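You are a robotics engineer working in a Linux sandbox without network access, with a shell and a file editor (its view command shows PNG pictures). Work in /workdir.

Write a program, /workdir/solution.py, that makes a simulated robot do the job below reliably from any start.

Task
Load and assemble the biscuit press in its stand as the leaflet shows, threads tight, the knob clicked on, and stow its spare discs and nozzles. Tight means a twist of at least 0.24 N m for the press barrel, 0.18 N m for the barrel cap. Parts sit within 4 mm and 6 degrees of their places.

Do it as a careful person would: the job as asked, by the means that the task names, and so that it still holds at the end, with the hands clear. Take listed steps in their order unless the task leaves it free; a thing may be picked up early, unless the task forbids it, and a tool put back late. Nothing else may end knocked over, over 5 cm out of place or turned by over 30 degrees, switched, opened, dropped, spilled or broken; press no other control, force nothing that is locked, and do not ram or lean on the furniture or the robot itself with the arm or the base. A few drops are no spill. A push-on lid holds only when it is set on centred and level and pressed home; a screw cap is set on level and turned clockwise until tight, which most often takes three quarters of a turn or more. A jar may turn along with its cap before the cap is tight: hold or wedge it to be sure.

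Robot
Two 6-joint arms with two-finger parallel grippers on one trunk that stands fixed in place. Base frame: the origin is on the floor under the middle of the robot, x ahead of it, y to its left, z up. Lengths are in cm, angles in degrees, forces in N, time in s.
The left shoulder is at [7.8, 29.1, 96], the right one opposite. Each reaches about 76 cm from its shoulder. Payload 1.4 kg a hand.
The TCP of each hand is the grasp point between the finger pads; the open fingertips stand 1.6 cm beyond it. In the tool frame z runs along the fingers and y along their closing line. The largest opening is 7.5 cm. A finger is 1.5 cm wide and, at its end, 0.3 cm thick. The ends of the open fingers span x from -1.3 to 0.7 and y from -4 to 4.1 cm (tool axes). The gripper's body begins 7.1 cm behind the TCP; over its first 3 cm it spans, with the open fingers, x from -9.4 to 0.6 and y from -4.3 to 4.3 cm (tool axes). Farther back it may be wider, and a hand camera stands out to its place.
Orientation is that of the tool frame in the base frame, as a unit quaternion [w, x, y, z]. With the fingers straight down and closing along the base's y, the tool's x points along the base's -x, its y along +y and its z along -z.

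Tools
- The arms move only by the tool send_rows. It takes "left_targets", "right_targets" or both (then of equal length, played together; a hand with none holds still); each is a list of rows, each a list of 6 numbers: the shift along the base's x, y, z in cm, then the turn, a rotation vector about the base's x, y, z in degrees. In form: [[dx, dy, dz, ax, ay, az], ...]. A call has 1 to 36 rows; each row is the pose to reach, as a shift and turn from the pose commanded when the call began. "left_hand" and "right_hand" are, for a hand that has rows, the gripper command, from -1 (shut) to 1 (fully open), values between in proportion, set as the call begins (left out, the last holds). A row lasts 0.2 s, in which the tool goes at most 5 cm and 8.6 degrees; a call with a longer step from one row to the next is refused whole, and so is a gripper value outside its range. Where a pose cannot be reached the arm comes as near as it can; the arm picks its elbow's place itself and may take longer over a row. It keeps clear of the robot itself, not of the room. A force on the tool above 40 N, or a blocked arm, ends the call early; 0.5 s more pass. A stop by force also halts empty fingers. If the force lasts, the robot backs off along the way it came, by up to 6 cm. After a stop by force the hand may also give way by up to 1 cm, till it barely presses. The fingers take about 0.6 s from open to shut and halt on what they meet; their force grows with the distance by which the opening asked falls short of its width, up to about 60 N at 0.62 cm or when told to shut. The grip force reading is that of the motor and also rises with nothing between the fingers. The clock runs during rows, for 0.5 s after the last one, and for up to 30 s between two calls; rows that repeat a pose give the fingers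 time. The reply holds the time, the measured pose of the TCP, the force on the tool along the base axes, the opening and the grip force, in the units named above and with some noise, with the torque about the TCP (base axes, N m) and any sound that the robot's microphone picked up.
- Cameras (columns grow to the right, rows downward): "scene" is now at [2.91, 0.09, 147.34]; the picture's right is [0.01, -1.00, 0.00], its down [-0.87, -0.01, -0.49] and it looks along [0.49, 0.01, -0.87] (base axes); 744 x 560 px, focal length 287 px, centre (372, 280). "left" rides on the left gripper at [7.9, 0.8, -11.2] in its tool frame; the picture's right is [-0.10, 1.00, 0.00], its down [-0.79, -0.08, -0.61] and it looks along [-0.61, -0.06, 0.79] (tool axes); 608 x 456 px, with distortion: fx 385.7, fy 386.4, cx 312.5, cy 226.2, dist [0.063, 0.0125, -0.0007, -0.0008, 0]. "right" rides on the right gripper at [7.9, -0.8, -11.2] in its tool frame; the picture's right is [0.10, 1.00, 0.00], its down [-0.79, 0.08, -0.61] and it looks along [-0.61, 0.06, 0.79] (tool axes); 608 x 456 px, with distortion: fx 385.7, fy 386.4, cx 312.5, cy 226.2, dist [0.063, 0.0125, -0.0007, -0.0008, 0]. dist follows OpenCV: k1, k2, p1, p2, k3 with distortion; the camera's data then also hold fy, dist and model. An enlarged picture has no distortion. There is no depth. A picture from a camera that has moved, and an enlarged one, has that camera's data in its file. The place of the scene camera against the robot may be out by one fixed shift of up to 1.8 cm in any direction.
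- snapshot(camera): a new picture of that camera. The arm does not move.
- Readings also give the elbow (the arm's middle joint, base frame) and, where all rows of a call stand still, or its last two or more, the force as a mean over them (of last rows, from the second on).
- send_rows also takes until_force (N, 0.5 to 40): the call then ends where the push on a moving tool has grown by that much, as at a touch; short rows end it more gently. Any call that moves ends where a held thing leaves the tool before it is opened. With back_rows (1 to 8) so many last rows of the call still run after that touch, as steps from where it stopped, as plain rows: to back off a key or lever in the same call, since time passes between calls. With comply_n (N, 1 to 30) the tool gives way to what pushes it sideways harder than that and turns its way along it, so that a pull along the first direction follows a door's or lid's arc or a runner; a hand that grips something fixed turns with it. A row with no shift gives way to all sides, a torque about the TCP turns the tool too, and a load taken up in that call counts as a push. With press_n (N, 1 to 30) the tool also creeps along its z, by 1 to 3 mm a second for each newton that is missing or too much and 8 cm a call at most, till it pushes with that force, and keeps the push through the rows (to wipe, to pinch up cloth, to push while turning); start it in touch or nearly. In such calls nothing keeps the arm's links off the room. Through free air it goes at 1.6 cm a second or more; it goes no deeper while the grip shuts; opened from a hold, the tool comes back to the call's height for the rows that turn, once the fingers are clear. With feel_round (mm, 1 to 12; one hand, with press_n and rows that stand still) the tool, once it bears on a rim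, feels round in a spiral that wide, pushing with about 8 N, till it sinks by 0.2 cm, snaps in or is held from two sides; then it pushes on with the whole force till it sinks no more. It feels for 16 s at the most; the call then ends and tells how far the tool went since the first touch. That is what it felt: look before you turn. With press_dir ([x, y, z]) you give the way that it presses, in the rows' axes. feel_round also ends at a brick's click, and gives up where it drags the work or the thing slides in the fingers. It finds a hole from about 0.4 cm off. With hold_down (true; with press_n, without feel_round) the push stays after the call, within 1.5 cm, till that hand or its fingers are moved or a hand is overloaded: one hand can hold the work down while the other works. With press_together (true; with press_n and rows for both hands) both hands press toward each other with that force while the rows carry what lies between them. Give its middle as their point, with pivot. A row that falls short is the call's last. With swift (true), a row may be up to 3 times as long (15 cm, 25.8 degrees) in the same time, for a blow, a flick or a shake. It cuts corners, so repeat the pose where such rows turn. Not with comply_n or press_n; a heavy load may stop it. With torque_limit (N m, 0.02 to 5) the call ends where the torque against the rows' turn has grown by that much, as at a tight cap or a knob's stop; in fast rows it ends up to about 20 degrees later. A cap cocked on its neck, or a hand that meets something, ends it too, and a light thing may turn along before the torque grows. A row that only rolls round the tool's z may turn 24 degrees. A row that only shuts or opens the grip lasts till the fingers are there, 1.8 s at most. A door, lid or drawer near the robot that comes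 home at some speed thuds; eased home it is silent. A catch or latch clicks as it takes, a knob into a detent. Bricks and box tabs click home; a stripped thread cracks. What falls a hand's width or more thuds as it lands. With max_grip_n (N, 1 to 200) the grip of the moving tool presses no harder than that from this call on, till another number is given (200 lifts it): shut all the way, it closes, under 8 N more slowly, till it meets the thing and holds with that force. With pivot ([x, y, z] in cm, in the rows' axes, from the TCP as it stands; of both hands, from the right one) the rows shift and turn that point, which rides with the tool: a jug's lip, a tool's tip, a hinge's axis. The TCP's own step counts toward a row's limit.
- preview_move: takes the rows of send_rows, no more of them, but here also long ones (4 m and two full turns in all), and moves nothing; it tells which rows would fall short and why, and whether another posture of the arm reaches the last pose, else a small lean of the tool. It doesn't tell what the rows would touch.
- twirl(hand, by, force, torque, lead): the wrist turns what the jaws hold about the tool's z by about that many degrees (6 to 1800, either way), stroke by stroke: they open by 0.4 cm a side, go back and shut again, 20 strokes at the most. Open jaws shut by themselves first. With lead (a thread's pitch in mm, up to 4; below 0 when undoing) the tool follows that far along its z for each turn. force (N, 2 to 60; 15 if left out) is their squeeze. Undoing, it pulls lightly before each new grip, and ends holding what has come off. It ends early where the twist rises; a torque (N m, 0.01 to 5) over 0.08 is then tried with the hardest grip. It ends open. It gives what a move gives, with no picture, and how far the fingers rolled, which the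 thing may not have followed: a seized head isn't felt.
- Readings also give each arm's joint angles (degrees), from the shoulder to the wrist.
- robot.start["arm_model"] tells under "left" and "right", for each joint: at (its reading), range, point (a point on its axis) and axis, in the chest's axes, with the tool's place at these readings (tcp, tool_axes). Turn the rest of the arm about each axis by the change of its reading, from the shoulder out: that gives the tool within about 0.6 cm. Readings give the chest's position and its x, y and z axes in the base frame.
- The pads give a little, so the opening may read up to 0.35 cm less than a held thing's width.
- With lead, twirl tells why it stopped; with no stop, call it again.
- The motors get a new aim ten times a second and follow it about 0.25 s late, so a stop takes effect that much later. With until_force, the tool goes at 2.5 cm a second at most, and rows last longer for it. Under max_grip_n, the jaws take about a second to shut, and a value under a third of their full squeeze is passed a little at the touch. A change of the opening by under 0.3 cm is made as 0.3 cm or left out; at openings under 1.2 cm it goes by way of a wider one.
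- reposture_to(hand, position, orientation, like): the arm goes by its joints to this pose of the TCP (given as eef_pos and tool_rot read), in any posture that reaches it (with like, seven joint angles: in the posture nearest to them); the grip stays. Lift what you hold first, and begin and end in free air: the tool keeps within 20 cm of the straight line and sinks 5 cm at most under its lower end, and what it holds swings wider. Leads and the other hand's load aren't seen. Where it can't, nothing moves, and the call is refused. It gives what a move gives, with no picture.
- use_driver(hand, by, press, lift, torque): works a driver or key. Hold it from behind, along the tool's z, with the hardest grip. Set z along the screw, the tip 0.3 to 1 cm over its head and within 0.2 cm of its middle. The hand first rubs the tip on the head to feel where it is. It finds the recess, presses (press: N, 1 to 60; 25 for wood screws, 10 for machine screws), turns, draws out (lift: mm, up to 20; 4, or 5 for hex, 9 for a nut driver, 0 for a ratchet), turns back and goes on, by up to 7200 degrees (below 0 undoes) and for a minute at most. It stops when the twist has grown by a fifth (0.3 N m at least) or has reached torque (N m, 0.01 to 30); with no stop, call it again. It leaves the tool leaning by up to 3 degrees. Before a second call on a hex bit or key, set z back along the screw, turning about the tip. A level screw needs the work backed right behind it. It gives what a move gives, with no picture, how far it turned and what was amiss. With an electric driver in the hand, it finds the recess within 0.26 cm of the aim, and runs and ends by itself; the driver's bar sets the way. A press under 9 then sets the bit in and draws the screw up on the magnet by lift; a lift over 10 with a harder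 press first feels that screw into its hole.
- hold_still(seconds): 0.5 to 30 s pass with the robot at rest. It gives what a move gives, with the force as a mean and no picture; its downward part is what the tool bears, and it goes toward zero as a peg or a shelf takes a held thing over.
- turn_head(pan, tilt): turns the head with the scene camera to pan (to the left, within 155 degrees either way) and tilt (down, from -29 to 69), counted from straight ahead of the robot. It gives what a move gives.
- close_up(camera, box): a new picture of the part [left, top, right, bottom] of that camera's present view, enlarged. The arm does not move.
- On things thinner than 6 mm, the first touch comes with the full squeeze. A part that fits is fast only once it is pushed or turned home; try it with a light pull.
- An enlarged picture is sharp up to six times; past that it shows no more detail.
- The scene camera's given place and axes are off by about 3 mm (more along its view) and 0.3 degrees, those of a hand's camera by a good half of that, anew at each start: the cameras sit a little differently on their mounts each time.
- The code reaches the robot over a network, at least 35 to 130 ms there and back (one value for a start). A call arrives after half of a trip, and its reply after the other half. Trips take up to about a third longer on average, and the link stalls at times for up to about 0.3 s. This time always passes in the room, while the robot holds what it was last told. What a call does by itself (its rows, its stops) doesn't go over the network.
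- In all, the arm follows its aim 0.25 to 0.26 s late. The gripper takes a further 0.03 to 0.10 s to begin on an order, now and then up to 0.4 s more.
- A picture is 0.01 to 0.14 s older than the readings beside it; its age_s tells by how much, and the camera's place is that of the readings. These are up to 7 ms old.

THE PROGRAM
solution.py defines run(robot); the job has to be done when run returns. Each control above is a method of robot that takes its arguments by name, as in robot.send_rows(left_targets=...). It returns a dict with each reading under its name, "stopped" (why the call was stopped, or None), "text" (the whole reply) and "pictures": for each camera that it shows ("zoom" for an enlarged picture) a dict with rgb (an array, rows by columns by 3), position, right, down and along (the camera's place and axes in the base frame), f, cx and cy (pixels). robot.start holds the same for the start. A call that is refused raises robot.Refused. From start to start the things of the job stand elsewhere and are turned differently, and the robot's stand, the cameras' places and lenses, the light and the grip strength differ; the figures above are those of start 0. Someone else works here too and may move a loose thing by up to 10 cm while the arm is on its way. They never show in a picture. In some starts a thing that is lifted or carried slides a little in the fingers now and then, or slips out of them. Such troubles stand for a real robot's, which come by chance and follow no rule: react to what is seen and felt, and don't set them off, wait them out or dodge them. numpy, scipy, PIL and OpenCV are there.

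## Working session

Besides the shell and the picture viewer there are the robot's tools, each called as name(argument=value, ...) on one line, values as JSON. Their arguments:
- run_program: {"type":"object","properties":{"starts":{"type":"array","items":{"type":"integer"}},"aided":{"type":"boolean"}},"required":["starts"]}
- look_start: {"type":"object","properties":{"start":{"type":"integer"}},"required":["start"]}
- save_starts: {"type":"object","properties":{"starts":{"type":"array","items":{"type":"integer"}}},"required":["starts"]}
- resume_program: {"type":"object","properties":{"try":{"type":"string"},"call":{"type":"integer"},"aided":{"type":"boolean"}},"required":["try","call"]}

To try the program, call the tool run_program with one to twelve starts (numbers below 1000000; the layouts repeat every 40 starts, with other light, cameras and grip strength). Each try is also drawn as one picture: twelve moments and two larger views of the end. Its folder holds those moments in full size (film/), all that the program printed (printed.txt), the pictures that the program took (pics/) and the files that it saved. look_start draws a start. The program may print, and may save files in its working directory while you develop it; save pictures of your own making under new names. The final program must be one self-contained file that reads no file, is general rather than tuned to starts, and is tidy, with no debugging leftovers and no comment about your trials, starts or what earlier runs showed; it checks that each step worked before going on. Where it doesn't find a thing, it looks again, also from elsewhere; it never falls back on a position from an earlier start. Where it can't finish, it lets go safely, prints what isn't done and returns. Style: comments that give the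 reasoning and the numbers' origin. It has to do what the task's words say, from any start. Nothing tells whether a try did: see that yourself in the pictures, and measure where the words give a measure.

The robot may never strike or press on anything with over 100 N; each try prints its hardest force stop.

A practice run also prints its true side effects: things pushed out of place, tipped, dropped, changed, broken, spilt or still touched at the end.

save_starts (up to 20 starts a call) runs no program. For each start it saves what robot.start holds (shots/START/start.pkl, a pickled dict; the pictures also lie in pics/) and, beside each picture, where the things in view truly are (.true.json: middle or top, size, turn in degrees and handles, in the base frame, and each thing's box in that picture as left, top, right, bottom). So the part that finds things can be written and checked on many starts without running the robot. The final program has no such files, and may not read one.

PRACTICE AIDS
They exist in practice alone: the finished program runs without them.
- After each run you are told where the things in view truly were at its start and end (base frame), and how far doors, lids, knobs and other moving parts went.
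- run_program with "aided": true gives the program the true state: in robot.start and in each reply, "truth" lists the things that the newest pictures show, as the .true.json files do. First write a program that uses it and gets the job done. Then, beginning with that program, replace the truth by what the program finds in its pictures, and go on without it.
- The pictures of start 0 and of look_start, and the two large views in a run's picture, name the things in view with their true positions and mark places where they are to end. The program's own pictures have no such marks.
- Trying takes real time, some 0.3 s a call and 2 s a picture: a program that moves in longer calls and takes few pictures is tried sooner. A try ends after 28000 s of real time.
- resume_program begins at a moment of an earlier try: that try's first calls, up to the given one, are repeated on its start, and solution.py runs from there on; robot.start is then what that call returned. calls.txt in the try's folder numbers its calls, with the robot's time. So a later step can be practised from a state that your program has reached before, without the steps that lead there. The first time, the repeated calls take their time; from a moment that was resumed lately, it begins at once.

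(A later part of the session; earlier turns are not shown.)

```bash
cd /workdir; wc -l src/*; cat src/d_parts.py src/e_arm.py
```

```text
   90 src/a_geometry.py
  111 src/b_shapes.py
  310 src/c_vision.py
  124 src/d_parts.py
  208 src/e_arm.py
  144 src/f_plan.py
   86 src/g_survey.py
  215 src/h_world.py
  172 src/i_handle.py
  269 src/j_job.py
 1729 total

# ---------------------------------------------------------------------------
# The things of the job. Sizes are measured from enlarged camera pictures. A
# part's z axis points up as it sits in the press; its origin is at its foot.
# ---------------------------------------------------------------------------

BOARD = 2.2     # the stand's top face, above the table
SOCKET, SLOTS, PEGS = (-5.8, 0), ((2.5, 2.4), (2.5, -2.4)), ((8.3, 2.4), (8.3, -2.4))
PEDESTAL, BLOCK_SLOTS = (-3.8, 0), ((3.5, 2.2), (3.5, -2.2))
DISC_RADIUS = 2.2


def slot_walls(x, y, floor):
    return [wall for side in (-1, 1) for wall in (
        block("wood", (x, y + side * 0.55, floor + 0.8), (5.4, 0.4, 1.6)),
        block("wood", (x + side * 2.465, y, floor + 0.8), (0.47, 0.7, 1.6)))]


def stand_solids():
    hexagon = dict(bore=2.87, at=SOCKET, sides=6, bore_sides=6)
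    solids = [block("wood", (0, 0, BOARD - 0.9), (20.96, 9.5, 1.8)),
              turned("wood", BOARD, BOARD + 0.6, 3.52, edges="b", **hexagon),
              turned("grey", BOARD + 0.6, BOARD + 0.62, 3.52, edges="t", **hexagon)]
    for slot, peg in zip(SLOTS, PEGS):
        solids += slot_walls(*slot, BOARD) + [turned("wood", BOARD, BOARD + 0.8, 0.83, at=peg),
                                              turned("wood", BOARD + 0.8, BOARD + 1.17, 0.83, 0.55, at=peg, edges="ft")]
    return solids


def block_solids():
    return [block("wood", (0, 0, 0.6), (14, 8, 1.2)), turned("wood", 1.2, 2.2, 1.3, at=PEDESTAL, edges=""),
            *slot_walls(*BLOCK_SLOTS[0], 1.2), *slot_walls(*BLOCK_SLOTS[1], 1.2)]


def finger_solids(opening):
    """Both fingers and the gripper's body, in the tool frame. A finger is a tapering plate,
    given by z, front edge, back edge and thickness of five sections."""
    sections = ((1.6, 0.68, -0.69, 0.15), (-1.09, 0.57, -2.68, 0.74), (-2.56, 0.72, -3.56, 1.16),
                (-4.52, 0.7, -4.77, 2.01), (-6.2, 0.7, -6.5, 2.4))
    solids = [block("black", (-4.3, 0, -9), (10.4, 18, 5.8))]
    solids[0].lines = []
    for side in (-1, 1):
        corners = np.array([[(x, side * (opening / 2 + 0.04 + y), z) for x, y in ((front, thick), (back, 0), (front, 0), (back, 0.5 * thick))]
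                            for z, front, back, thick in sections])
        for k in range(4):
            solids.append(hull("black", corners[k:k + 2].reshape(-1, 3)))
            # The edges that stand out against the table as the hand's camera sees them.
            solids[-1].lines = [corners[k:k + 2, 0]] * (k < 3) + [corners[k:k + 2, 1]] * (k < 2) + [corners[0, 1:3]] * (k == 0)
    return solids


class Part(Body):
    """colour: the material to search for, and mark: its height on the part.
    grip: height on the axis that the pads close on; reach: how far the fingertips go past that point.
    width: the opening there; squeeze: the grip force in N; give: how much less the opening may read.
    period: the turn about z after which the part looks the same (0 if it is round)."""

    def __init__(self, name, solids, colour, mark, grip=0.0, reach=0.0, width=0.0, squeeze=25, give=0.38, period=0, two_sided=False):
        super().__init__(solids, None)
        self.name, self.colour, self.mark, self.period, self.two_sided = name, colour, mark, period, two_sided
        self.grip, self.reach, self.width, self.squeeze, self.give = grip, reach, width, squeeze, give
        self.height, self.radius = self.corners[:, 2].max(), norm(self.corners[:, :2], axis=1).max()
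        self.laid_out = pose()      # how it lies on the table at the start
        self.carrier = None         # what it lies on, if that is not the table
        self.seat = None            # its pose in the stand's frame, once it is in place

    @property
    def middle(self):
        return apply(self.pose, Z * self.height / 2)

    @property
    def tilt(self):
        return angle(self.pose[:3, 2], Z)


def make_parts():
    def disc(colour):
        return Part(f"{colour} disc", [turned(colour, 0, 0.4, DISC_RADIUS - 0.02)], colour, 0.4, 0.2, 0.2, 4.4, two_sided=True)

    def nozzle(name):
        return Part(name, [turned("mirror", 0, 1.29, 1.25, edges="bf"), turned("mirror", 1.29, 3.8, 1.25, 0.55, bore=0.44, edges="ft"),
                           turned("black", 3.7, 3.78, 0.44, edges="")], "steel", 2.6, 0.9, 0.55, 2.5)

    parts = [
        Part("stand", stand_solids(), "wood", BOARD, period=360),
        Part("drying block", block_solids(), "wood", 1.2, period=360),
        Part("saucer", [turned("white", 0, 1.1, 2.8, 4.2, bore=2.6, edges="t")], "white", 0.8),
        Part("ring", [turned("teal", 0, 0.4, 2.8, bore=1.8, sides=6), turned("teal", 0.4, 1.6, 2.8, bore=2.3, sides=6)],
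             "teal", 1.2, 1.3, 0.35, 5.6, period=60),
        Part("cap", [turned("teal", 0, 1.5, 2.7, bore=0.48)], "teal", 1.2, 0.9, 0.6, 5.4),
        Part("barrel", [turned("glass", 0.01, 9.99, 2.2, bore=2.0, edges="f"), turned("teal", 1.3, 2.0, 2.23, bore=2.15, edges="bt"),
                        *(turned("thread", z, z + 0.57, 2.25, bore=2.16, edges="bt") for z in (0, 9.43))],
             "teal", 1.65, 8.6, 1.0, 4.4),
        # Soft food keeps a dent from about 7 N on.
        Part("dough", [turned("dough", 0, 5, 1.75)], "dough", 3.5, 4.4, 0.6, 3.5, squeeze=3, give=1.0, two_sided=True),
        Part("plunger", [turned("white", 0, 0.67, 1.9), turned("mirror", 0.67, 9.07, 0.4),
                         turned("mirror", 9.07, 9.2, 0.4, 0.28, edges="t")], "white", 0.6, 8.0, 1.2, 0.8),
        Part("knob", [turned("white", 0, 1.57, 1.0, 1.1, edges="bf"), turned("white", 1.57, 2.55, 1.8),
                      turned("white", 2.55, 2.9, 1.8, 1.55, edges="ft")], "white", 2.5, 2.1, 0.8, 3.6),
        disc("red"), disc("blue"), disc("yellow"), nozzle("first nozzle"), nozzle("second nozzle")]
    parts = {part.name: part for part in parts}
    parts["barrel"].laid_out, parts["dough"].laid_out = resting_poses(parts["barrel"])[1], pose(0.4 * Z)
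    for name in ("saucer", "red disc", "blue disc", "yellow disc"):     # found by way of the dough and the drying block
        parts[name].laid_out = None
        parts["dough" if name == "saucer" else name].carrier = parts["saucer" if name == "saucer" else "drying block"]
    return parts


def on_edge(x, y, floor):
    """A disc standing in a slot that runs along x."""
    return pose((x, y + 0.2, floor + DISC_RADIUS), about(0, 90))


def resting_poses(part):
    """The ways a round part can lie on a flat top at the origin: one for each long edge of its profile."""
    radii = part.corners[:, 0] if part.period else norm(part.corners[:, :2], axis=1)
    profile = np.c_[np.r_[radii, -radii], np.tile(part.corners[:, 2], 2)].round(3)
    outline, poses = ConvexHull(profile), []
    for (a, b), (out, up, offset) in zip(outline.simplices, outline.equations):
        if out > -1e-6 and norm(profile[a] - profile[b]) > 0.9 and not (part.two_sided and up > 0.99):
            R = about(1, np.degrees(np.arctan2(out, -up)))
            if all(angle(R[:, 2], T[:3, 2]) > 8 for T in poses):
                poses.append(pose((-R[0, 2] * part.mark, 0, -offset), R))
    return sorted(poses, key=lambda T: -T[2, 2])

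# ---------------------------------------------------------------------------
# Arms. Moves are planned in joint angles, because the joints' friction and the
# errors of their readings both belong to single joints.
# ---------------------------------------------------------------------------

# Link lengths and joint ranges as robot.start["arm_model"] gives them.
UPPER_ARM, FOREARM, WRIST, HAND = 26.4, np.array([24.5, 0, 6]), 7.4, np.array([4.4, 0, 16.63])
LOWEST = np.array([-148, -88, 2, -88, 2, -118.0])
HIGHEST = np.array([173, 118, 175, 88, 178, 118.0])
DOWN = np.diag([-1.0, 1, -1])
PARKED = np.array([-45, 0, 95, 80, 90, 0.0])    # swung outward, clear of the head camera's view of the table
# Friction makes each joint stop this many degrees short of its aim, moving up and moving down.
DRAG = np.array([[0.35, 1.55, 0.75, 1.2, 1.05, 0.85], [0.35, 1.75, 1.45, 1.15, 1.05, 0.85]])
STIFFNESS = np.array([1.4, 1.4, 1.4, 0.42, 0.175, 0.175])       # N m for each degree that a joint trails its aim
FULL_OPENING = 7.5
TIP = np.array([0, 0, 1.6])     # midway between the fingertips' ends, in the tool frame


class Failure(Exception):
    """A step did not work out."""


class Link:
    """The robot, with its latest readings at hand."""

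    def __init__(self, robot):
        self.robot, self.reading = robot, dict(robot.start)

    def call(self, control, **arguments):
        try:
            reply = getattr(self.robot, control)(**arguments)
        except self.robot.Refused as refusal:
            raise Failure(f"the robot refused a call: {refusal}") from refusal
        self.reading.update(reply)
        return reply


class Arm:
    def __init__(self, link, name):
        self.link, self.name, self.side = link, name, 1 if name == "right" else -1
        self.base = np.array(link.reading["chest position"]) + (6, -30 * self.side, 0)
        self.aim, self.drag = self.joints, DRAG.copy()
        shot, q = link.reading["pictures"][name], self.read("tool_rot")
        self.mount = inv(pose(self.read("eef_pos"), Rotation.from_quat(np.roll(q, -1)).as_matrix())) @ camera_pose(shot)
        self.mount_doubt = spread(0.16, 0.15)
        # What the readings miss: an offset for each joint, a shift of the whole arm against the
        # head camera, and a small remainder that holds only near the posture of the last picture.
        self.error = np.zeros(15)
        self.doubt = np.diag(np.r_[[2.5] * 6, [1.0] * 3, [0.15] * 3, [0.3] * 3] ** 2)
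        self.looked_from = self.joints
        self.calibrated = False
        self.load, self.hold = None, None       # the part in the hand, and its pose in the tool frame
        self.taken_from, self.held_width = None, 0.0

    def read(self, key):
        return np.array(self.link.reading[f"{self.name}_{key}"], float)

    @property
    def joints(self):
        return np.delete(self.read("joint angles"), 2)

    @property
    def opening(self):
        return float(self.read("opening"))

    def chain(self, q):
        """Elbow, wrist and tool pose for joint angles (or an array of them), taken at face value."""
        q0, q1, q2, q3, q4, q5 = np.moveaxis(q, -1, 0)
        turret = about(2, self.side * q0)
        elbow = self.base + turret @ (2 * X) + turret @ about(1, q1) @ (UPPER_ARM * Z)
        wrist = elbow + turret @ about(1, q1 + q2 - 90) @ FOREARM
        pitch = turret @ about(1, q1 + q2 + q3 - 180)
        R = pitch @ about(0, self.side * (90 - q4)) @ about(2, -self.side * q5) @ DOWN
        return elbow, wrist, pose(wrist - pitch @ (WRIST * Z) + R @ HAND, R)

    def tool(self, q=None, error=None):
        """Where the tool truly is at these readings."""
        q, error = self.joints if q is None else q, self.error if error is None else error
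        return nudged(self.chain(q + error[:6])[2], np.r_[error[6:9], 0, 0, 0] + error[9:])

    def solve(self, T):
        """The readings at which the tool truly is at T (NaN out of reach); undoes tool()."""
        T = nudged(T, -np.r_[self.error[6:9], 0, 0, 0] - self.error[9:])
        x, y, z = np.moveaxis(T[..., :3, 3] - T[..., :3, :3] @ HAND - self.base, -1, 0)
        azimuth = np.degrees(np.arctan2(y, x))
        M = about(2, -azimuth) @ T[..., :3, :3] @ DOWN
        pitch, roll = np.arctan2(M[..., 0, 2], M[..., 2, 2]), np.arctan2(M[..., 1, 0], M[..., 1, 1])
        out, up = np.hypot(x, y) - 2 + WRIST * np.sin(pitch), z + WRIST * np.cos(pitch)
        span, forearm = np.hypot(out, up), norm(FOREARM)
        with np.errstate(invalid="ignore"):
            q1 = np.arctan2(out, up) - np.arccos((UPPER_ARM ** 2 + span ** 2 - forearm ** 2) / (2 * UPPER_ARM * span))
            q2 = np.arccos((span ** 2 - UPPER_ARM ** 2 - forearm ** 2) / (2 * UPPER_ARM * forearm))
        q2 = q2 + np.arctan2(FOREARM[2], FOREARM[0])
        q4 = np.pi / 2 + self.side * np.arcsin(np.clip(M[..., 1, 2], -1, 1))
        q = [self.side * np.radians(azimuth), q1, q2, pitch + np.pi - q1 - q2, q4, -self.side * roll]
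        return np.degrees(np.stack(q, -1)) - self.error[:6]

    # -- learning the errors from pictures --

    def camera(self):
        """The hand camera's pose, its covariance, and how the pose depends on the errors."""
        kept = np.exp(-norm((self.joints - self.looked_from) / (40, 40, 40, 60, 60, 120)))
        fade = np.r_[np.ones(9), np.full(6, kept)]
        self.error, self.doubt = self.error * fade, self.doubt * np.outer(fade, fade)
        self.doubt[9:, 9:] += spread(0.15, 0.3) * (1 - kept ** 2) + spread(0.02, 0.04)
        self.looked_from = self.joints
        T = self.tool() @ self.mount
        H = np.array([step_between(T, self.tool(error=self.error + 0.01 * e) @ self.mount) for e in np.eye(15)]).T * 100
        return T, H @ self.doubt @ H.T, H

    def learn(self, expected, found, found_covariance):
        T, covariance, H = expected
        gain = self.doubt @ H.T @ np.linalg.inv(covariance)
        self.error = self.error + gain @ step_between(T, found)
        self.doubt = self.doubt - gain @ (covariance - found_covariance) @ gain.T

    # -- moving --

    def play(self, aims, opening=None, **options):
        """Sends joint aims as rows, with more rows between them where a step would be too long."""
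        if opening is not None:
            options[f"{self.name}_hand"] = float(np.clip(2 * opening / FULL_OPENING - 1, -1, 1))
        rows, last = [], self.aim
        for aim in aims:
            tenths = self.chain(np.linspace(last, aim, 11))[2]
            steps = np.array([step_between(a, b) for a, b in zip(tenths, tenths[1:])]) * 10
            count = int(max(norm(steps[:, :3], axis=1).max() / 4.5, norm(steps[:, 3:], axis=1).max() / 8)) + 1
            rows += list(np.linspace(last, aim, count + 1)[1:])
            last = aim
        for first in range(0, len(rows), 36):
            start, batch = self.chain(self.aim)[2], np.array(rows[first:first + 36])
            targets = [step_between(start, T).tolist() for T in self.chain(batch)[2]]
            reply = self.link.call("send_rows", **{f"{self.name}_targets": targets}, **options)
            self.aim = batch[-1]
            if reply["stopped"]:
                self.aim = self.joints      # after a stop the robot takes the measured pose as the commanded one
                raise Failure(f"the {self.name} arm was stopped: {reply['stopped']}")
        return reply

    def lead(self, direction):
        """How far ahead of the joints the aim has to be for them to move that way."""
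        return np.where(direction > 0, self.drag[0], self.drag[1]) * np.sign(direction)

    def rest(self, q):
        """The aim in the middle of the friction's dead band, where the joints stick firmly at q."""
        return q + (self.drag[0] - self.drag[1]) / 2

    def strain(self, q, force):
        """How far the aim has to lie beyond the joint angles q for the TCP to push with a force."""
        levers = np.degrees(self.chain(q + 0.01 * np.eye(6))[2][:, :3, 3] - self.chain(q)[2][:3, 3])       # in metres
        return levers @ force / STIFFNESS

    def bear_down(self, path, force):
        """Takes the joints from the first point of a path through the others, pushing straight down, and keeps the push."""
        aims = [q + self.lead(np.sign(q - before)) + self.strain(q, -force * Z) for before, q in zip(path, path[1:])]
        return self.play(aims + aims[-1:] * 2)

    def follow(self, path, free=True, **options):
        """Takes the joints through a path, each led by its drag in the direction that it moves.
        Where the way is free, what the joints miss at its end corrects the drag for the next move."""
        aims, at, way = [], self.joints, np.zeros(6)
        for q in path:
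            moving = np.abs(q - at) > 0.06
            way = np.where(moving, np.sign(q - at), way)
            lead = np.where(way == 0, self.rest(np.zeros(6)), self.lead(way))
            if not aims:
                aims.append(at + lead)
            at = np.where(moving, q, at)
            aims.append(at + lead)
        reply = self.play(aims + [aims[-1]] * 2 + [self.rest(at)], **options)
        if free:
            short = np.clip((at - self.joints) * way, -0.4, 0.4)
            self.drag = np.clip(self.drag + 0.6 * short * np.array([way > 0, way < 0]), 0.4 * DRAG, 1.3 * DRAG + 0.3)
        return reply

    def line(self, T, pitch=1.5, **options):
        """Takes the tool straight to T, by pitch (cm) a row."""
        start = self.tool()
        step = step_between(start, T)
        count = int(max(norm(step[:3]) / pitch, norm(step[3:]) / 5)) + 1
        path = self.solve(np.array([nudged(start, step * (k + 1) / count) for k in range(count)]))
        if np.isnan(path).any():
            raise Failure(f"the {self.name} arm cannot reach that far")
        return self.follow(path, **options)

    def by_wrist(self, q, point, goal):
        """q with the two wrist joints changed so that a point of the tool comes over goal."""
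        def place(joints):
            return apply(self.tool(joints), point)[:2]
        J = np.array([place(q + e) - place(q) for e in np.eye(6)[3:5]]).T
        return q + np.r_[0, 0, 0, np.linalg.solve(J.T @ J + 0.002 * np.eye(2), J.T @ (goal[:2] - place(q))), 0]

    def settle(self, T, point=TIP, tolerance=(0.06, 0.12)):
        """Creeps up on T until a point of the tool is within tolerance, sideways and in height. The big joints
        move in jerks of a millimetre or two, so the last bit is left to the wrist."""
        goal = apply(T, point)
        for _ in range(7):
            miss = goal - apply(self.tool(), point)
            if norm(miss[:2]) > 0.3 or abs(miss[2]) > tolerance[1] or norm(step_between(self.tool(), T)[3:]) > 1.2:
                self.line(T)
            elif norm(miss[:2]) > tolerance[0]:
                self.follow([self.by_wrist(self.joints, point, goal)])
            else:
                break

    def set_fingers(self, opening, force=200):
        self.play([self.aim] * (7 if opening == 0 else 3), opening, max_grip_n=force)
```

```bash
cd /workdir; cat src/i_handle.py src/j_job.py
```

```text
# ---------------------------------------------------------------------------
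# Handling: picking a part up, and setting it down or into its place.
# ---------------------------------------------------------------------------

HOVER = 4.0     # a hand stops this far above its work to look


class Grasp:
    """One way to move a part: the arm, the tool's pose in the part's frame, the opening that the part
    asks for, and the part's pose where it is let go."""

    def __init__(self, arm, grip, width, target, cost):
        self.arm, self.grip, self.width, self.target, self.cost = arm, grip, width, target, cost


class Handler(World):
    def grip_costs(self, arm, poses, grips, opening, rise, bodies):
        """What each grip costs on a part at each pose, there and on the way up from there."""
        tools, balls = poses[:, None] @ grips, hand_balls(opening)
        costs = self.room.cost(arm, tools, balls, bodies)
        for height in (1.5, rise):
            fine = np.isfinite(costs)
            if fine.any():
                costs[fine] += 0.4 * self.room.cost(arm, lifted(tools[fine], height), balls, bodies)
        return costs

    def plan(self, part, source, targets, rise, tilt=45, by_faces=False, target_costs=0.0):
        """The best grasp that takes a part from the source pose to one of the targets, or None.
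        The part's symmetry leaves the hand's direction free at either end, so each is chosen by itself."""
        grips, costs = face_grips() if by_faces else rim_grips(part, np.arange(-tilt, tilt + 1, 7.5))
        width, alike = part.height if by_faces else part.width, likenesses(part)
        sources, ends = source @ alike, (np.array(targets)[:, None] @ alike).reshape(-1, 4, 4)
        best, others = None, self.room.bodies(part)
        for arm in self.arms:
            take = self.grip_costs(arm, sources, grips, min(width + 2, FULL_OPENING), HOVER + 1, others + [Body(part.solids, source)])
            usable = np.isfinite(take).any(0)
            if not usable.any():
                continue
            put = self.grip_costs(arm, ends, grips[usable], width + 0.8, rise, others)
            put += np.repeat(np.broadcast_to(target_costs, len(targets)), len(alike))[:, None]
            total = costs[usable] + take[:, usable].min(0) + put.min(0)
            k = total.argmin()
            if np.isfinite(total[k]) and (best is None or total[k] < best.cost):
                turn = alike[take[:, usable][:, k].argmin()]
                best = Grasp(arm, turn @ grips[usable][k], width, ends[put[:, k].argmin()] @ inv(turn), total[k])
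        return best

    def free_spots(self, part):
        """Upright poses on bare table, well apart from each other and from all things."""
        room = self.room
        xy = np.stack(np.meshgrid(np.arange(24, 62, 2.0), np.arange(-36, 42, 2.0)), -1).reshape(-1, 2)
        points = np.c_[xy, np.full(len(xy), room.table + 0.3)]
        space = np.min([gaps_to(body, points, np.zeros(len(xy))) for body in room.bodies(part)] + [room.look_up(room.bare, xy)], axis=0)
        worth = np.minimum(space - part.radius, 5) - 0.06 * norm(xy - (part.middle + self.stand.middle)[:2] / 2, axis=1)
        worth[space < part.radius + 1.2] = -np.inf
        spots = []
        while len(spots) < 14 and np.isfinite(worth.max()):
            spots.append(pose((*xy[worth.argmax()], room.table)))
            worth[norm(xy - spots[-1][:2, 3], axis=1) < 7] = -np.inf
        return spots

    def stage(self, part, target, rise):
        """Stands a part upright on a free spot from which a hand can take it on to the target."""
        spots = self.free_spots(part)
        onward = [self.plan(part, spot, [target], rise) for spot in spots]
        grasp = self.plan(part, part.pose, spots, HOVER, 75, target_costs=[g.cost if g else np.inf for g in onward])
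        if grasp is None:
            raise Failure(f"no hand can take the {part.name} where it lies")
        self.pick(part, grasp)
        self.set_down(grasp.arm, grasp.target)

    def set_down(self, arm, target):
        part = arm.load
        self.bring(arm, lifted(target, 2.5) @ inv(arm.hold))
        self.sight_load(arm, self.picture(arm.name))
        arm.settle(lifted(target, 0.8) @ inv(arm.hold), tolerance=(0.15, 0.4))
        self.lower(arm, lifted(target, -0.3) @ inv(arm.hold))
        self.release(arm, arm.opening + 1.6, HOVER)
        part.pose = pose((*part.pose[:2, 3], target[2, 3]), target[:3, :3])

    def sight_loose(self, arm, part, shift, reach):
        """Fits a part that stands free; whatever it stands on is taken to have moved with it."""
        before = part.pose
        found = self.sight(arm, self.picture(arm.name), part, lying(shift, 8, 0.3 if part.tilt < 5 else 2), reach)
        for other in self.room.bodies(part):
            if part.carrier and part.carrier in (other, other.carrier):
                other.pose = pose((part.pose - before)[:3, 3] * (1, 1, 0)) @ other.pose
        return found

    def pick(self, part, grasp):
        arm = grasp.arm
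        if not arm.calibrated:
            self.calibrate(arm)
        arm.set_fingers(min(grasp.width + 2, FULL_OPENING))

        def hover_and_look(shift, reach):
            self.bring(arm, lifted(part.pose @ grasp.grip, HOVER + 1))
            return self.sight_loose(arm, part, shift, reach)

        too_flat = angle_from_down((part.pose @ grasp.grip @ arm.mount)[:3, 2]) > 55       # no view to measure by
        if too_flat or not hover_and_look(1.0, 2.5):
            tools, costs = self.viewpoints(arm, part.middle, 24)
            self.bring(arm, tools[costs.argmin()])
            if not self.sight_loose(arm, part, 1.0, 2.5):
                raise Failure(f"the {part.name} is not where it was")
            hover_and_look(0.3, 0.8)
        arm.settle(lifted(part.pose @ grasp.grip, 2.5), tolerance=(0.15, 0.4))
        arm.line(part.pose @ grasp.grip, 0.6)
        self.sight_loose(arm, part, 0.3, 0.8)
        arm.settle(part.pose @ grasp.grip)
        arm.set_fingers(0, part.squeeze)
        if not -min(part.give, grasp.width / 2) < arm.opening - grasp.width < 0.3:
            raise Failure(f"the fingers did not close on the {part.name}")
        # The pads centre the part between them.
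        arm.hold = inv(arm.tool()) @ part.pose
        arm.hold[1, 3] -= apply(arm.hold, Z * part.grip)[1]
        arm.load, arm.taken_from, arm.held_width = part, part.pose, arm.opening
        part.held, part.seat, part.carrier, part.laid_out = True, None, None, None
        arm.line(lifted(arm.tool(), HOVER), 0.8)

    def release(self, arm, opening, rise):
        part = arm.load
        part.pose, part.held, arm.load = arm.tool() @ arm.hold, False, None
        arm.set_fingers(min(opening, FULL_OPENING), part.squeeze)
        arm.line(lifted(arm.tool(), rise), 0.8)

    def lower(self, arm, tool, rim=0.0):
        """Lowers the hand in short steps until it is at the pose tool or bears on something, and returns
        the height that is left. Above a rim of the given height the wrist keeps the load over its goal.
        Should it hang on that rim, it hops along a spiral: sliding would only drag the loose work along."""
        foot = arm.hold[:3, 3] if arm.load else TIP
        goal, hops, stuck, lowest = apply(tool, foot), 0, 0, np.inf
        while True:
            height = apply(arm.tool(), foot)[2] - goal[2]
            stuck, lowest = (0, height) if height < lowest - 0.1 else (stuck + 1, lowest)
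            inside = height < rim - 0.6 or height < 0.3
            if height < 0.05 or stuck > 1 and (inside or rim < 0.5 or hops == 6):
                return height
            rise = -min(0.5 if inside else 0.3, height + 0.1) - 0.3 * stuck      # a stuck joint needs a longer pull
            if stuck > 1:
                hops, lowest, rise = hops + 1, np.inf, 0.5
            wander = about(2, 137.5 * hops) @ X * 0.07 * np.sqrt(hops)      # spread evenly, like seeds in a sunflower
            if inside:
                arm.line(pose(wander + Z * (height + rise)) @ tool, 0.25, free=False)
            else:
                arm.follow([arm.by_wrist(arm.solve(lifted(arm.tool(), rise)), foot, goal + wander)], free=False)

    def aim(self, arm, seat, height, receiver):
        """Brings the load over its seat at a height, correcting by what the hand's camera sees of both.
        Returns the pose that it is to be lowered to."""
        part = arm.load
        hover = lifted(self.stand.pose @ seat, height + 1.5) @ inv(arm.hold)
        # A load hides the tip of the rod below it, so the first look is from beside the rod.
        aside = pose(unit(hover[:3, 0] * (-1, -1, 0)) * (part.radius + 1)) @ hover
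        hidden = receiver and receiver.name == "plunger"
        self.bring(arm, aside if hidden and np.isfinite(self.room.cost(arm, aside, self.balls(arm), self.room.bodies())) else hover)
        for look in range(4):
            picture = self.picture(arm.name)
            if not self.sight_stand(arm, picture):
                raise Failure("the stand is not where it was")
            if receiver:
                if self.sight(arm, picture, receiver, spread((0.05, 0.05, 0.03), (0.8, 0.8, 1) if hidden else 0.3), 0.4):
                    receiver.seat = inv(self.stand.pose) @ receiver.pose
                seat = pose(np.r_[apply(receiver.seat, Z * receiver.height)[:2], seat[2, 3]], seat[:3, :3])
            self.sight_load(arm, picture)
            target = self.stand.pose @ seat
            miss = part.pose[:3, 3] - lifted(target, height)[:3, 3]
            arm.settle(lifted(target, height) @ inv(arm.hold), apply(arm.hold, np.zeros(3)), (0.1, 0.3))
            if look and norm(miss) < 0.5:
                break
        return target

# ---------------------------------------------------------------------------
# The job.
# ---------------------------------------------------------------------------

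PUSH = 12.0     # N. The loose stand turns along at 0.2 N m; pushed down like this it holds 0.7 N m.
STRIDE = 10.0   # degrees between two looks at the twist, which grows by 0.04 N m a degree once a thread is home


class Step:
    """One picture of the leaflet. seat: the part's place in the stand's frame; short: how far above that the
    hand ends its way down; entry: how much higher again the part is clear of what it goes into;
    twist: what a thread is tightened to, in N m."""

    def __init__(self, name, seat, short, entry, receiver=None, twist=0.0, click=False, rim=None, slack=0.4):
        self.name, self.seat, self.short, self.entry = name, seat, short, entry
        self.receiver, self.twist, self.click, self.rim, self.slack = receiver, twist, click, rim or entry, slack


STEPS = [
    Step("ring", pose((*SOCKET, BOARD)), 0, 0.6, slack=0.3),
    Step("red disc", pose((*SOCKET, 2.6)), 1.4, 0, "ring"),
    Step("barrel", pose((*SOCKET, 3.0)), 0.6, 0.2, "ring", twist=0.48),
    Step("dough", pose((*SOCKET, 3.0)), 6.5, 3.5, "barrel", slack=2),
    Step("plunger", pose((*SOCKET, 8.0)), 0, 5.0, "barrel", slack=2),
    Step("cap", pose((*SOCKET, 12.05)), 0.6, 4.55, "plunger", twist=0.36, rim=3.4, slack=0.8),
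    Step("knob", pose((*SOCKET, 16.05)), 0.3, 0.85, "plunger", click=True, slack=0.45),
    Step("blue disc", on_edge(*SLOTS[0], BOARD), 0, 1.6, slack=1),
    Step("yellow disc", on_edge(*SLOTS[1], BOARD), 0, 1.6, slack=1),
    Step("first nozzle", pose((*PEGS[0], BOARD)), 0, 1.2),
    Step("second nozzle", pose((*PEGS[1], BOARD)), 0, 1.2)]


def clockwise(T, degrees):
    return T @ upright((0, 0, 0), -np.asarray(degrees, float))


class Job(Handler):
    def turning_range(self, part, at):
        """The arm, the grip at the start of a stroke and the stroke's length with which a part is best turned."""
        grips, costs = rim_grips(part, np.arange(-30, 31, 7.5))
        turns, options = np.arange(0, 360, STRIDE), []
        for arm in self.arms:
            each = self.grip_costs(arm, clockwise(at, turns), grips, part.width + 1.2, HOVER, self.room.bodies(part))
            for count in range(3, 19):
                total = costs + np.mean([np.roll(each, -k, 0) for k in range(count + 1)], axis=0) + 30 / count
                first, grip = np.unravel_index(total.argmin(), total.shape)
                options.append((total.min(), arm, clockwise(pose(), turns[first]) @ grips[grip], count * STRIDE))
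        cost, *choice = min(options, key=lambda option: option[0])
        if not np.isfinite(cost):
            raise Failure(f"no hand has room to turn the {part.name}")
        return choice

    def stroke(self, arm, at, grip, length, twist, idle, felt):
        """Turns what the hand grips by up to length degrees, pushing down. idle collects what the twist
        reads while the thread runs free. Returns the angle turned and the twist felt at its end."""
        turned = 0.0
        while turned < length:
            further = turned + (STRIDE if felt < 0.12 else STRIDE / 4)
            arm.bear_down(arm.solve(clockwise(at, np.linspace(turned, further, 4)) @ grip), PUSH)
            turned, reading = further, arm.read("moment")[2]
            felt = reading - np.median(idle)
            if felt > twist:
                break
            if felt < 0.12:
                idle.append(reading)
        return turned, felt

    def screw(self, step, part):
        """Turns a part that sits on its thread until it is tight, taking a new grip for each stroke."""
        def place():
            return self.stand.pose @ lifted(step.seat, step.short / 2)
        arm, grip, length = self.turning_range(part, place())
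        if not arm.calibrated:
            self.calibrate(arm)
        arm.set_fingers(part.width + 1.2)
        self.bring(arm, lifted(place() @ grip, HOVER))
        self.sight_stand(arm, self.picture(arm.name))
        arm.settle(lifted(place() @ grip, 2), tolerance=(0.15, 0.4))
        arm.line(place() @ grip, 0.6)
        total, idle, felt = 0.0, [0.07], 0.0
        while felt < step.twist:
            if total > 1800:
                raise Failure(f"the {part.name} does not take its thread")
            if total:
                arm.follow(arm.solve(clockwise(place(), np.arange(length - STRIDE, -1, -STRIDE)) @ grip))
            self.sight_stand(arm, self.picture(arm.name))
            arm.settle(place() @ grip, tolerance=(0.06, 0.2))
            arm.set_fingers(0, 45)
            turned, felt = self.stroke(arm, place(), grip, length, step.twist, idle, felt)
            total += turned
            arm.play([arm.rest(arm.joints)] * 2)
            arm.set_fingers(part.width + 1.2, 45)
        arm.line(lifted(arm.tool(), HOVER), 0.8)
        self.check(arm, step, part)

    def clamp_rod(self, over=0.15):
        """Pinches the plunger's rod from the side, in the 2.5 cm between cap and knob, with the fingers'
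        slanted edges flat on the cap. A push on the knob then goes into the cap and not into the dough."""
        cap, others = self.parts["cap"], self.room.bodies(self.parts["cap"], self.parts["plunger"], self.parts["knob"])
        R = about(2, np.arange(0, 360, 5)) @ about(1, 54) @ DOWN
        ahead = unit(R[:, :, 2] * (1, 1, 0))
        grips = pose(Z * cap.height - R @ (-0.69, 0, 1.6) - over * ahead, R)       # the tips' upper corners reach 0.65 cm past the axis

        def tools(back=0.0, up=0.0):
            return pose(cap.pose[:3, 3] - back * ahead + up * Z) @ grips
        costs = np.array([sum(self.room.cost(arm, T, hand_balls(3), others, 2) for T in (tools(), tools(4, 1.5))) for arm in self.arms])
        side, k = np.unravel_index(costs.argmin(), costs.shape)
        if not np.isfinite(costs.min()):
            raise Failure("no hand can reach the rod from the side")
        arm = self.arms[side]
        if not arm.calibrated:
            self.calibrate(arm)
        arm.set_fingers(3)
        self.bring(arm, tools(4, 1.5)[k])
        for back, up in ((2.5, 0.5), (0, 0.4)):
            picture = self.picture(arm.name)
            self.sight_stand(arm, picture)
            self.sight(arm, picture, cap, spread(0.05, 0.3), 0.4)
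            arm.settle(tools(back, up)[k], tolerance=(0.1, 0.2))
        arm.set_fingers(1.5)
        picture = self.picture(arm.name)
        self.sight_stand(arm, picture)
        self.sight(arm, picture, cap, spread(0.05, 0.3), 0.4)
        arm.settle(tools(0, 0.3)[k], tolerance=(0.06, 0.2))
        self.lower(arm, tools(0, -0.15)[k])
        arm.set_fingers(0)
        self.room.busy[arm] = arm_balls(arm, arm.joints[None], hand_balls(arm.opening))
        return arm, tools(4, 1.5)[k]

    def push_knob(self, arm):
        """Pushes on the knob with the shut fingertips, harder and harder. Tells whether it was heard to snap on."""
        knob = self.parts["knob"]
        leans = [(a, b, 0) for a in range(-45, 46, 15) for b in range(-45, 46, 15) if np.hypot(a, b) <= 45]
        R = (about(2, np.arange(0, 360, 15))[:, None] @ rot(leans) @ DOWN).reshape(-1, 3, 3)
        corners = np.array([R @ (x, 0, 1.6) for x in (-0.69, 0.68)])
        touching = corners[corners[..., 2].argmin(0), np.arange(len(R))]

        def tools(up):
            return pose(apply(knob.pose, Z * knob.height) + up * Z - touching, R)
        costs = sum(self.room.cost(arm, tools(up), hand_balls(0), self.room.bodies(knob), 4) for up in (0, 3))
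        k = (costs + (angle_from_down(R[..., 2]) / 25) ** 2).argmin()
        if not np.isfinite(costs[k]):
            raise Failure("no hand can reach the top of the knob")
        if not arm.calibrated:
            self.calibrate(arm)
        arm.set_fingers(0, 20)
        self.bring(arm, tools(3)[k])
        self.sight_stand(arm, self.picture(arm.name))
        arm.settle(tools(1)[k], tolerance=(0.15, 0.3))
        self.lower(arm, tools(-0.3)[k])
        q = arm.joints
        snapped = any("snap" in arm.bear_down([q, q], force)["text"] for force in range(8, 37, 4))
        arm.play([arm.rest(q)] * 2)
        return snapped

    def click_on(self):
        holder, clear = self.clamp_rod()
        pusher = self.arms[holder is self.arms[0]]
        try:
            snapped = self.push_knob(pusher)
        finally:
            self.back_off(pusher)
            self.park(pusher)
            del self.room.busy[holder]
            holder.set_fingers(3)
            holder.line(lifted(holder.tool(), 0.4))
            holder.line(clear, 0.8)
        if not snapped:
            raise Failure("the knob did not snap on")

    def take(self, step, part):
        """Picks a part up in a grip that suits its place, if need be after standing it on a better spot."""
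        def plan():
            target = self.stand.pose @ lifted(step.seat, step.short + 0.4 * (step.entry == 0))
            return target, self.plan(part, part.pose, [target], step.entry + HOVER, by_faces=step.seat[2, 2] < 0.5 and 45 < part.tilt < 135)
        target, grasp = plan()
        if grasp is None or part.name == "barrel" and part.tilt > 30:
            self.stage(part, target, step.entry + HOVER)
            target, grasp = plan()
        if grasp is None:
            raise Failure(f"no hand can take the {part.name} to its place")
        self.pick(part, grasp)
        return grasp, inv(target) @ grasp.target

    def put(self, step):
        part = self.parts[step.name]
        if part.pose is None:
            self.find(part)
        grasp, turn = self.take(step, part)
        arm, goal = grasp.arm, lifted(step.seat, step.short) @ turn
        if not step.entry:      # it is dropped in, with the lower corners of the fingertips just above the rim
            goal = lifted(goal, 0.69 * abs(grasp.grip[2, 0]))
        for _ in range(3):
            target = self.aim(arm, goal, step.entry + 0.7, self.parts.get(step.receiver))
            left = self.lower(arm, target @ inv(arm.hold), step.rim)
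            if left < step.slack:
                break
            arm.line(lifted(arm.tool(), step.entry + 1.5 - left), 0.5)
        else:
            raise Failure(f"the {part.name} does not go in")
        if not step.entry:
            arm.settle(target @ inv(arm.hold), apply(arm.hold, np.zeros(3)), (0.04, 0.4))
        self.release(arm, grasp.width + 0.8, HOVER)
        part.seat = step.seat @ turn
        part.pose = self.stand.pose @ part.seat
        self.check(arm, step, part)

    def check(self, arm, step, part):
        picture = self.picture(arm.name)
        self.sight_stand(arm, picture)
        self.sight(arm, picture, part, spread(0.3, 6), 0.5)
        self.move_with_stand()

    def back_off(self, arm):
        """Lifts a hand straight up until it is clear of all things."""
        for _ in range(4):
            if self.room.clearance(arm, arm.joints[None], self.balls(arm), self.room.bodies())[0] < 2:
                arm.line(lifted(arm.tool(), 2), 0.8)

    def free_hands(self):
        """Puts back what a hand still holds, lets go of all else, and lifts the hands clear."""
        for arm in self.arms:
            arm.play([arm.rest(arm.joints)] * 4)
            part = arm.load
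            if part and arm.opening > arm.held_width / 2:
                self.back_off(arm)
                self.set_down(arm, arm.taken_from)
            elif part:
                arm.load, part.held, part.pose = None, False, None
            elif arm.read("finger_force") > 2:
                arm.set_fingers(min(arm.opening + 1.5, FULL_OPENING))
            self.back_off(arm)

    def carry_out(self, step):
        """Does one step of the leaflet; after a mishap it looks round and begins that step again."""
        part = self.parts[step.name]
        for attempt in range(5):
            try:
                if attempt:
                    self.free_hands()
                    self.look_round()
                if part.seat is None:
                    self.put(step)
                if step.twist:
                    self.screw(step, part)
                if step.click:
                    self.click_on()
                return
            except Failure as failure:
                print(f"{part.name}: {failure}")
        raise Failure(f"the {part.name} could not be put in place")


def run(robot):
    job, to_do = Job(robot), list(STEPS)
    try:
        job.survey()
        while to_do:
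            job.carry_out(to_do[0])
            del to_do[0]
    except Failure as failure:
        print(f"Stopped because {failure}. Not done: {', '.join(step.name for step in to_do)}.")
    try:
        job.free_hands()
        for arm in job.arms:
            job.park(arm)
    except Failure as failure:
        print(f"The hands are not clear: {failure}.")
```

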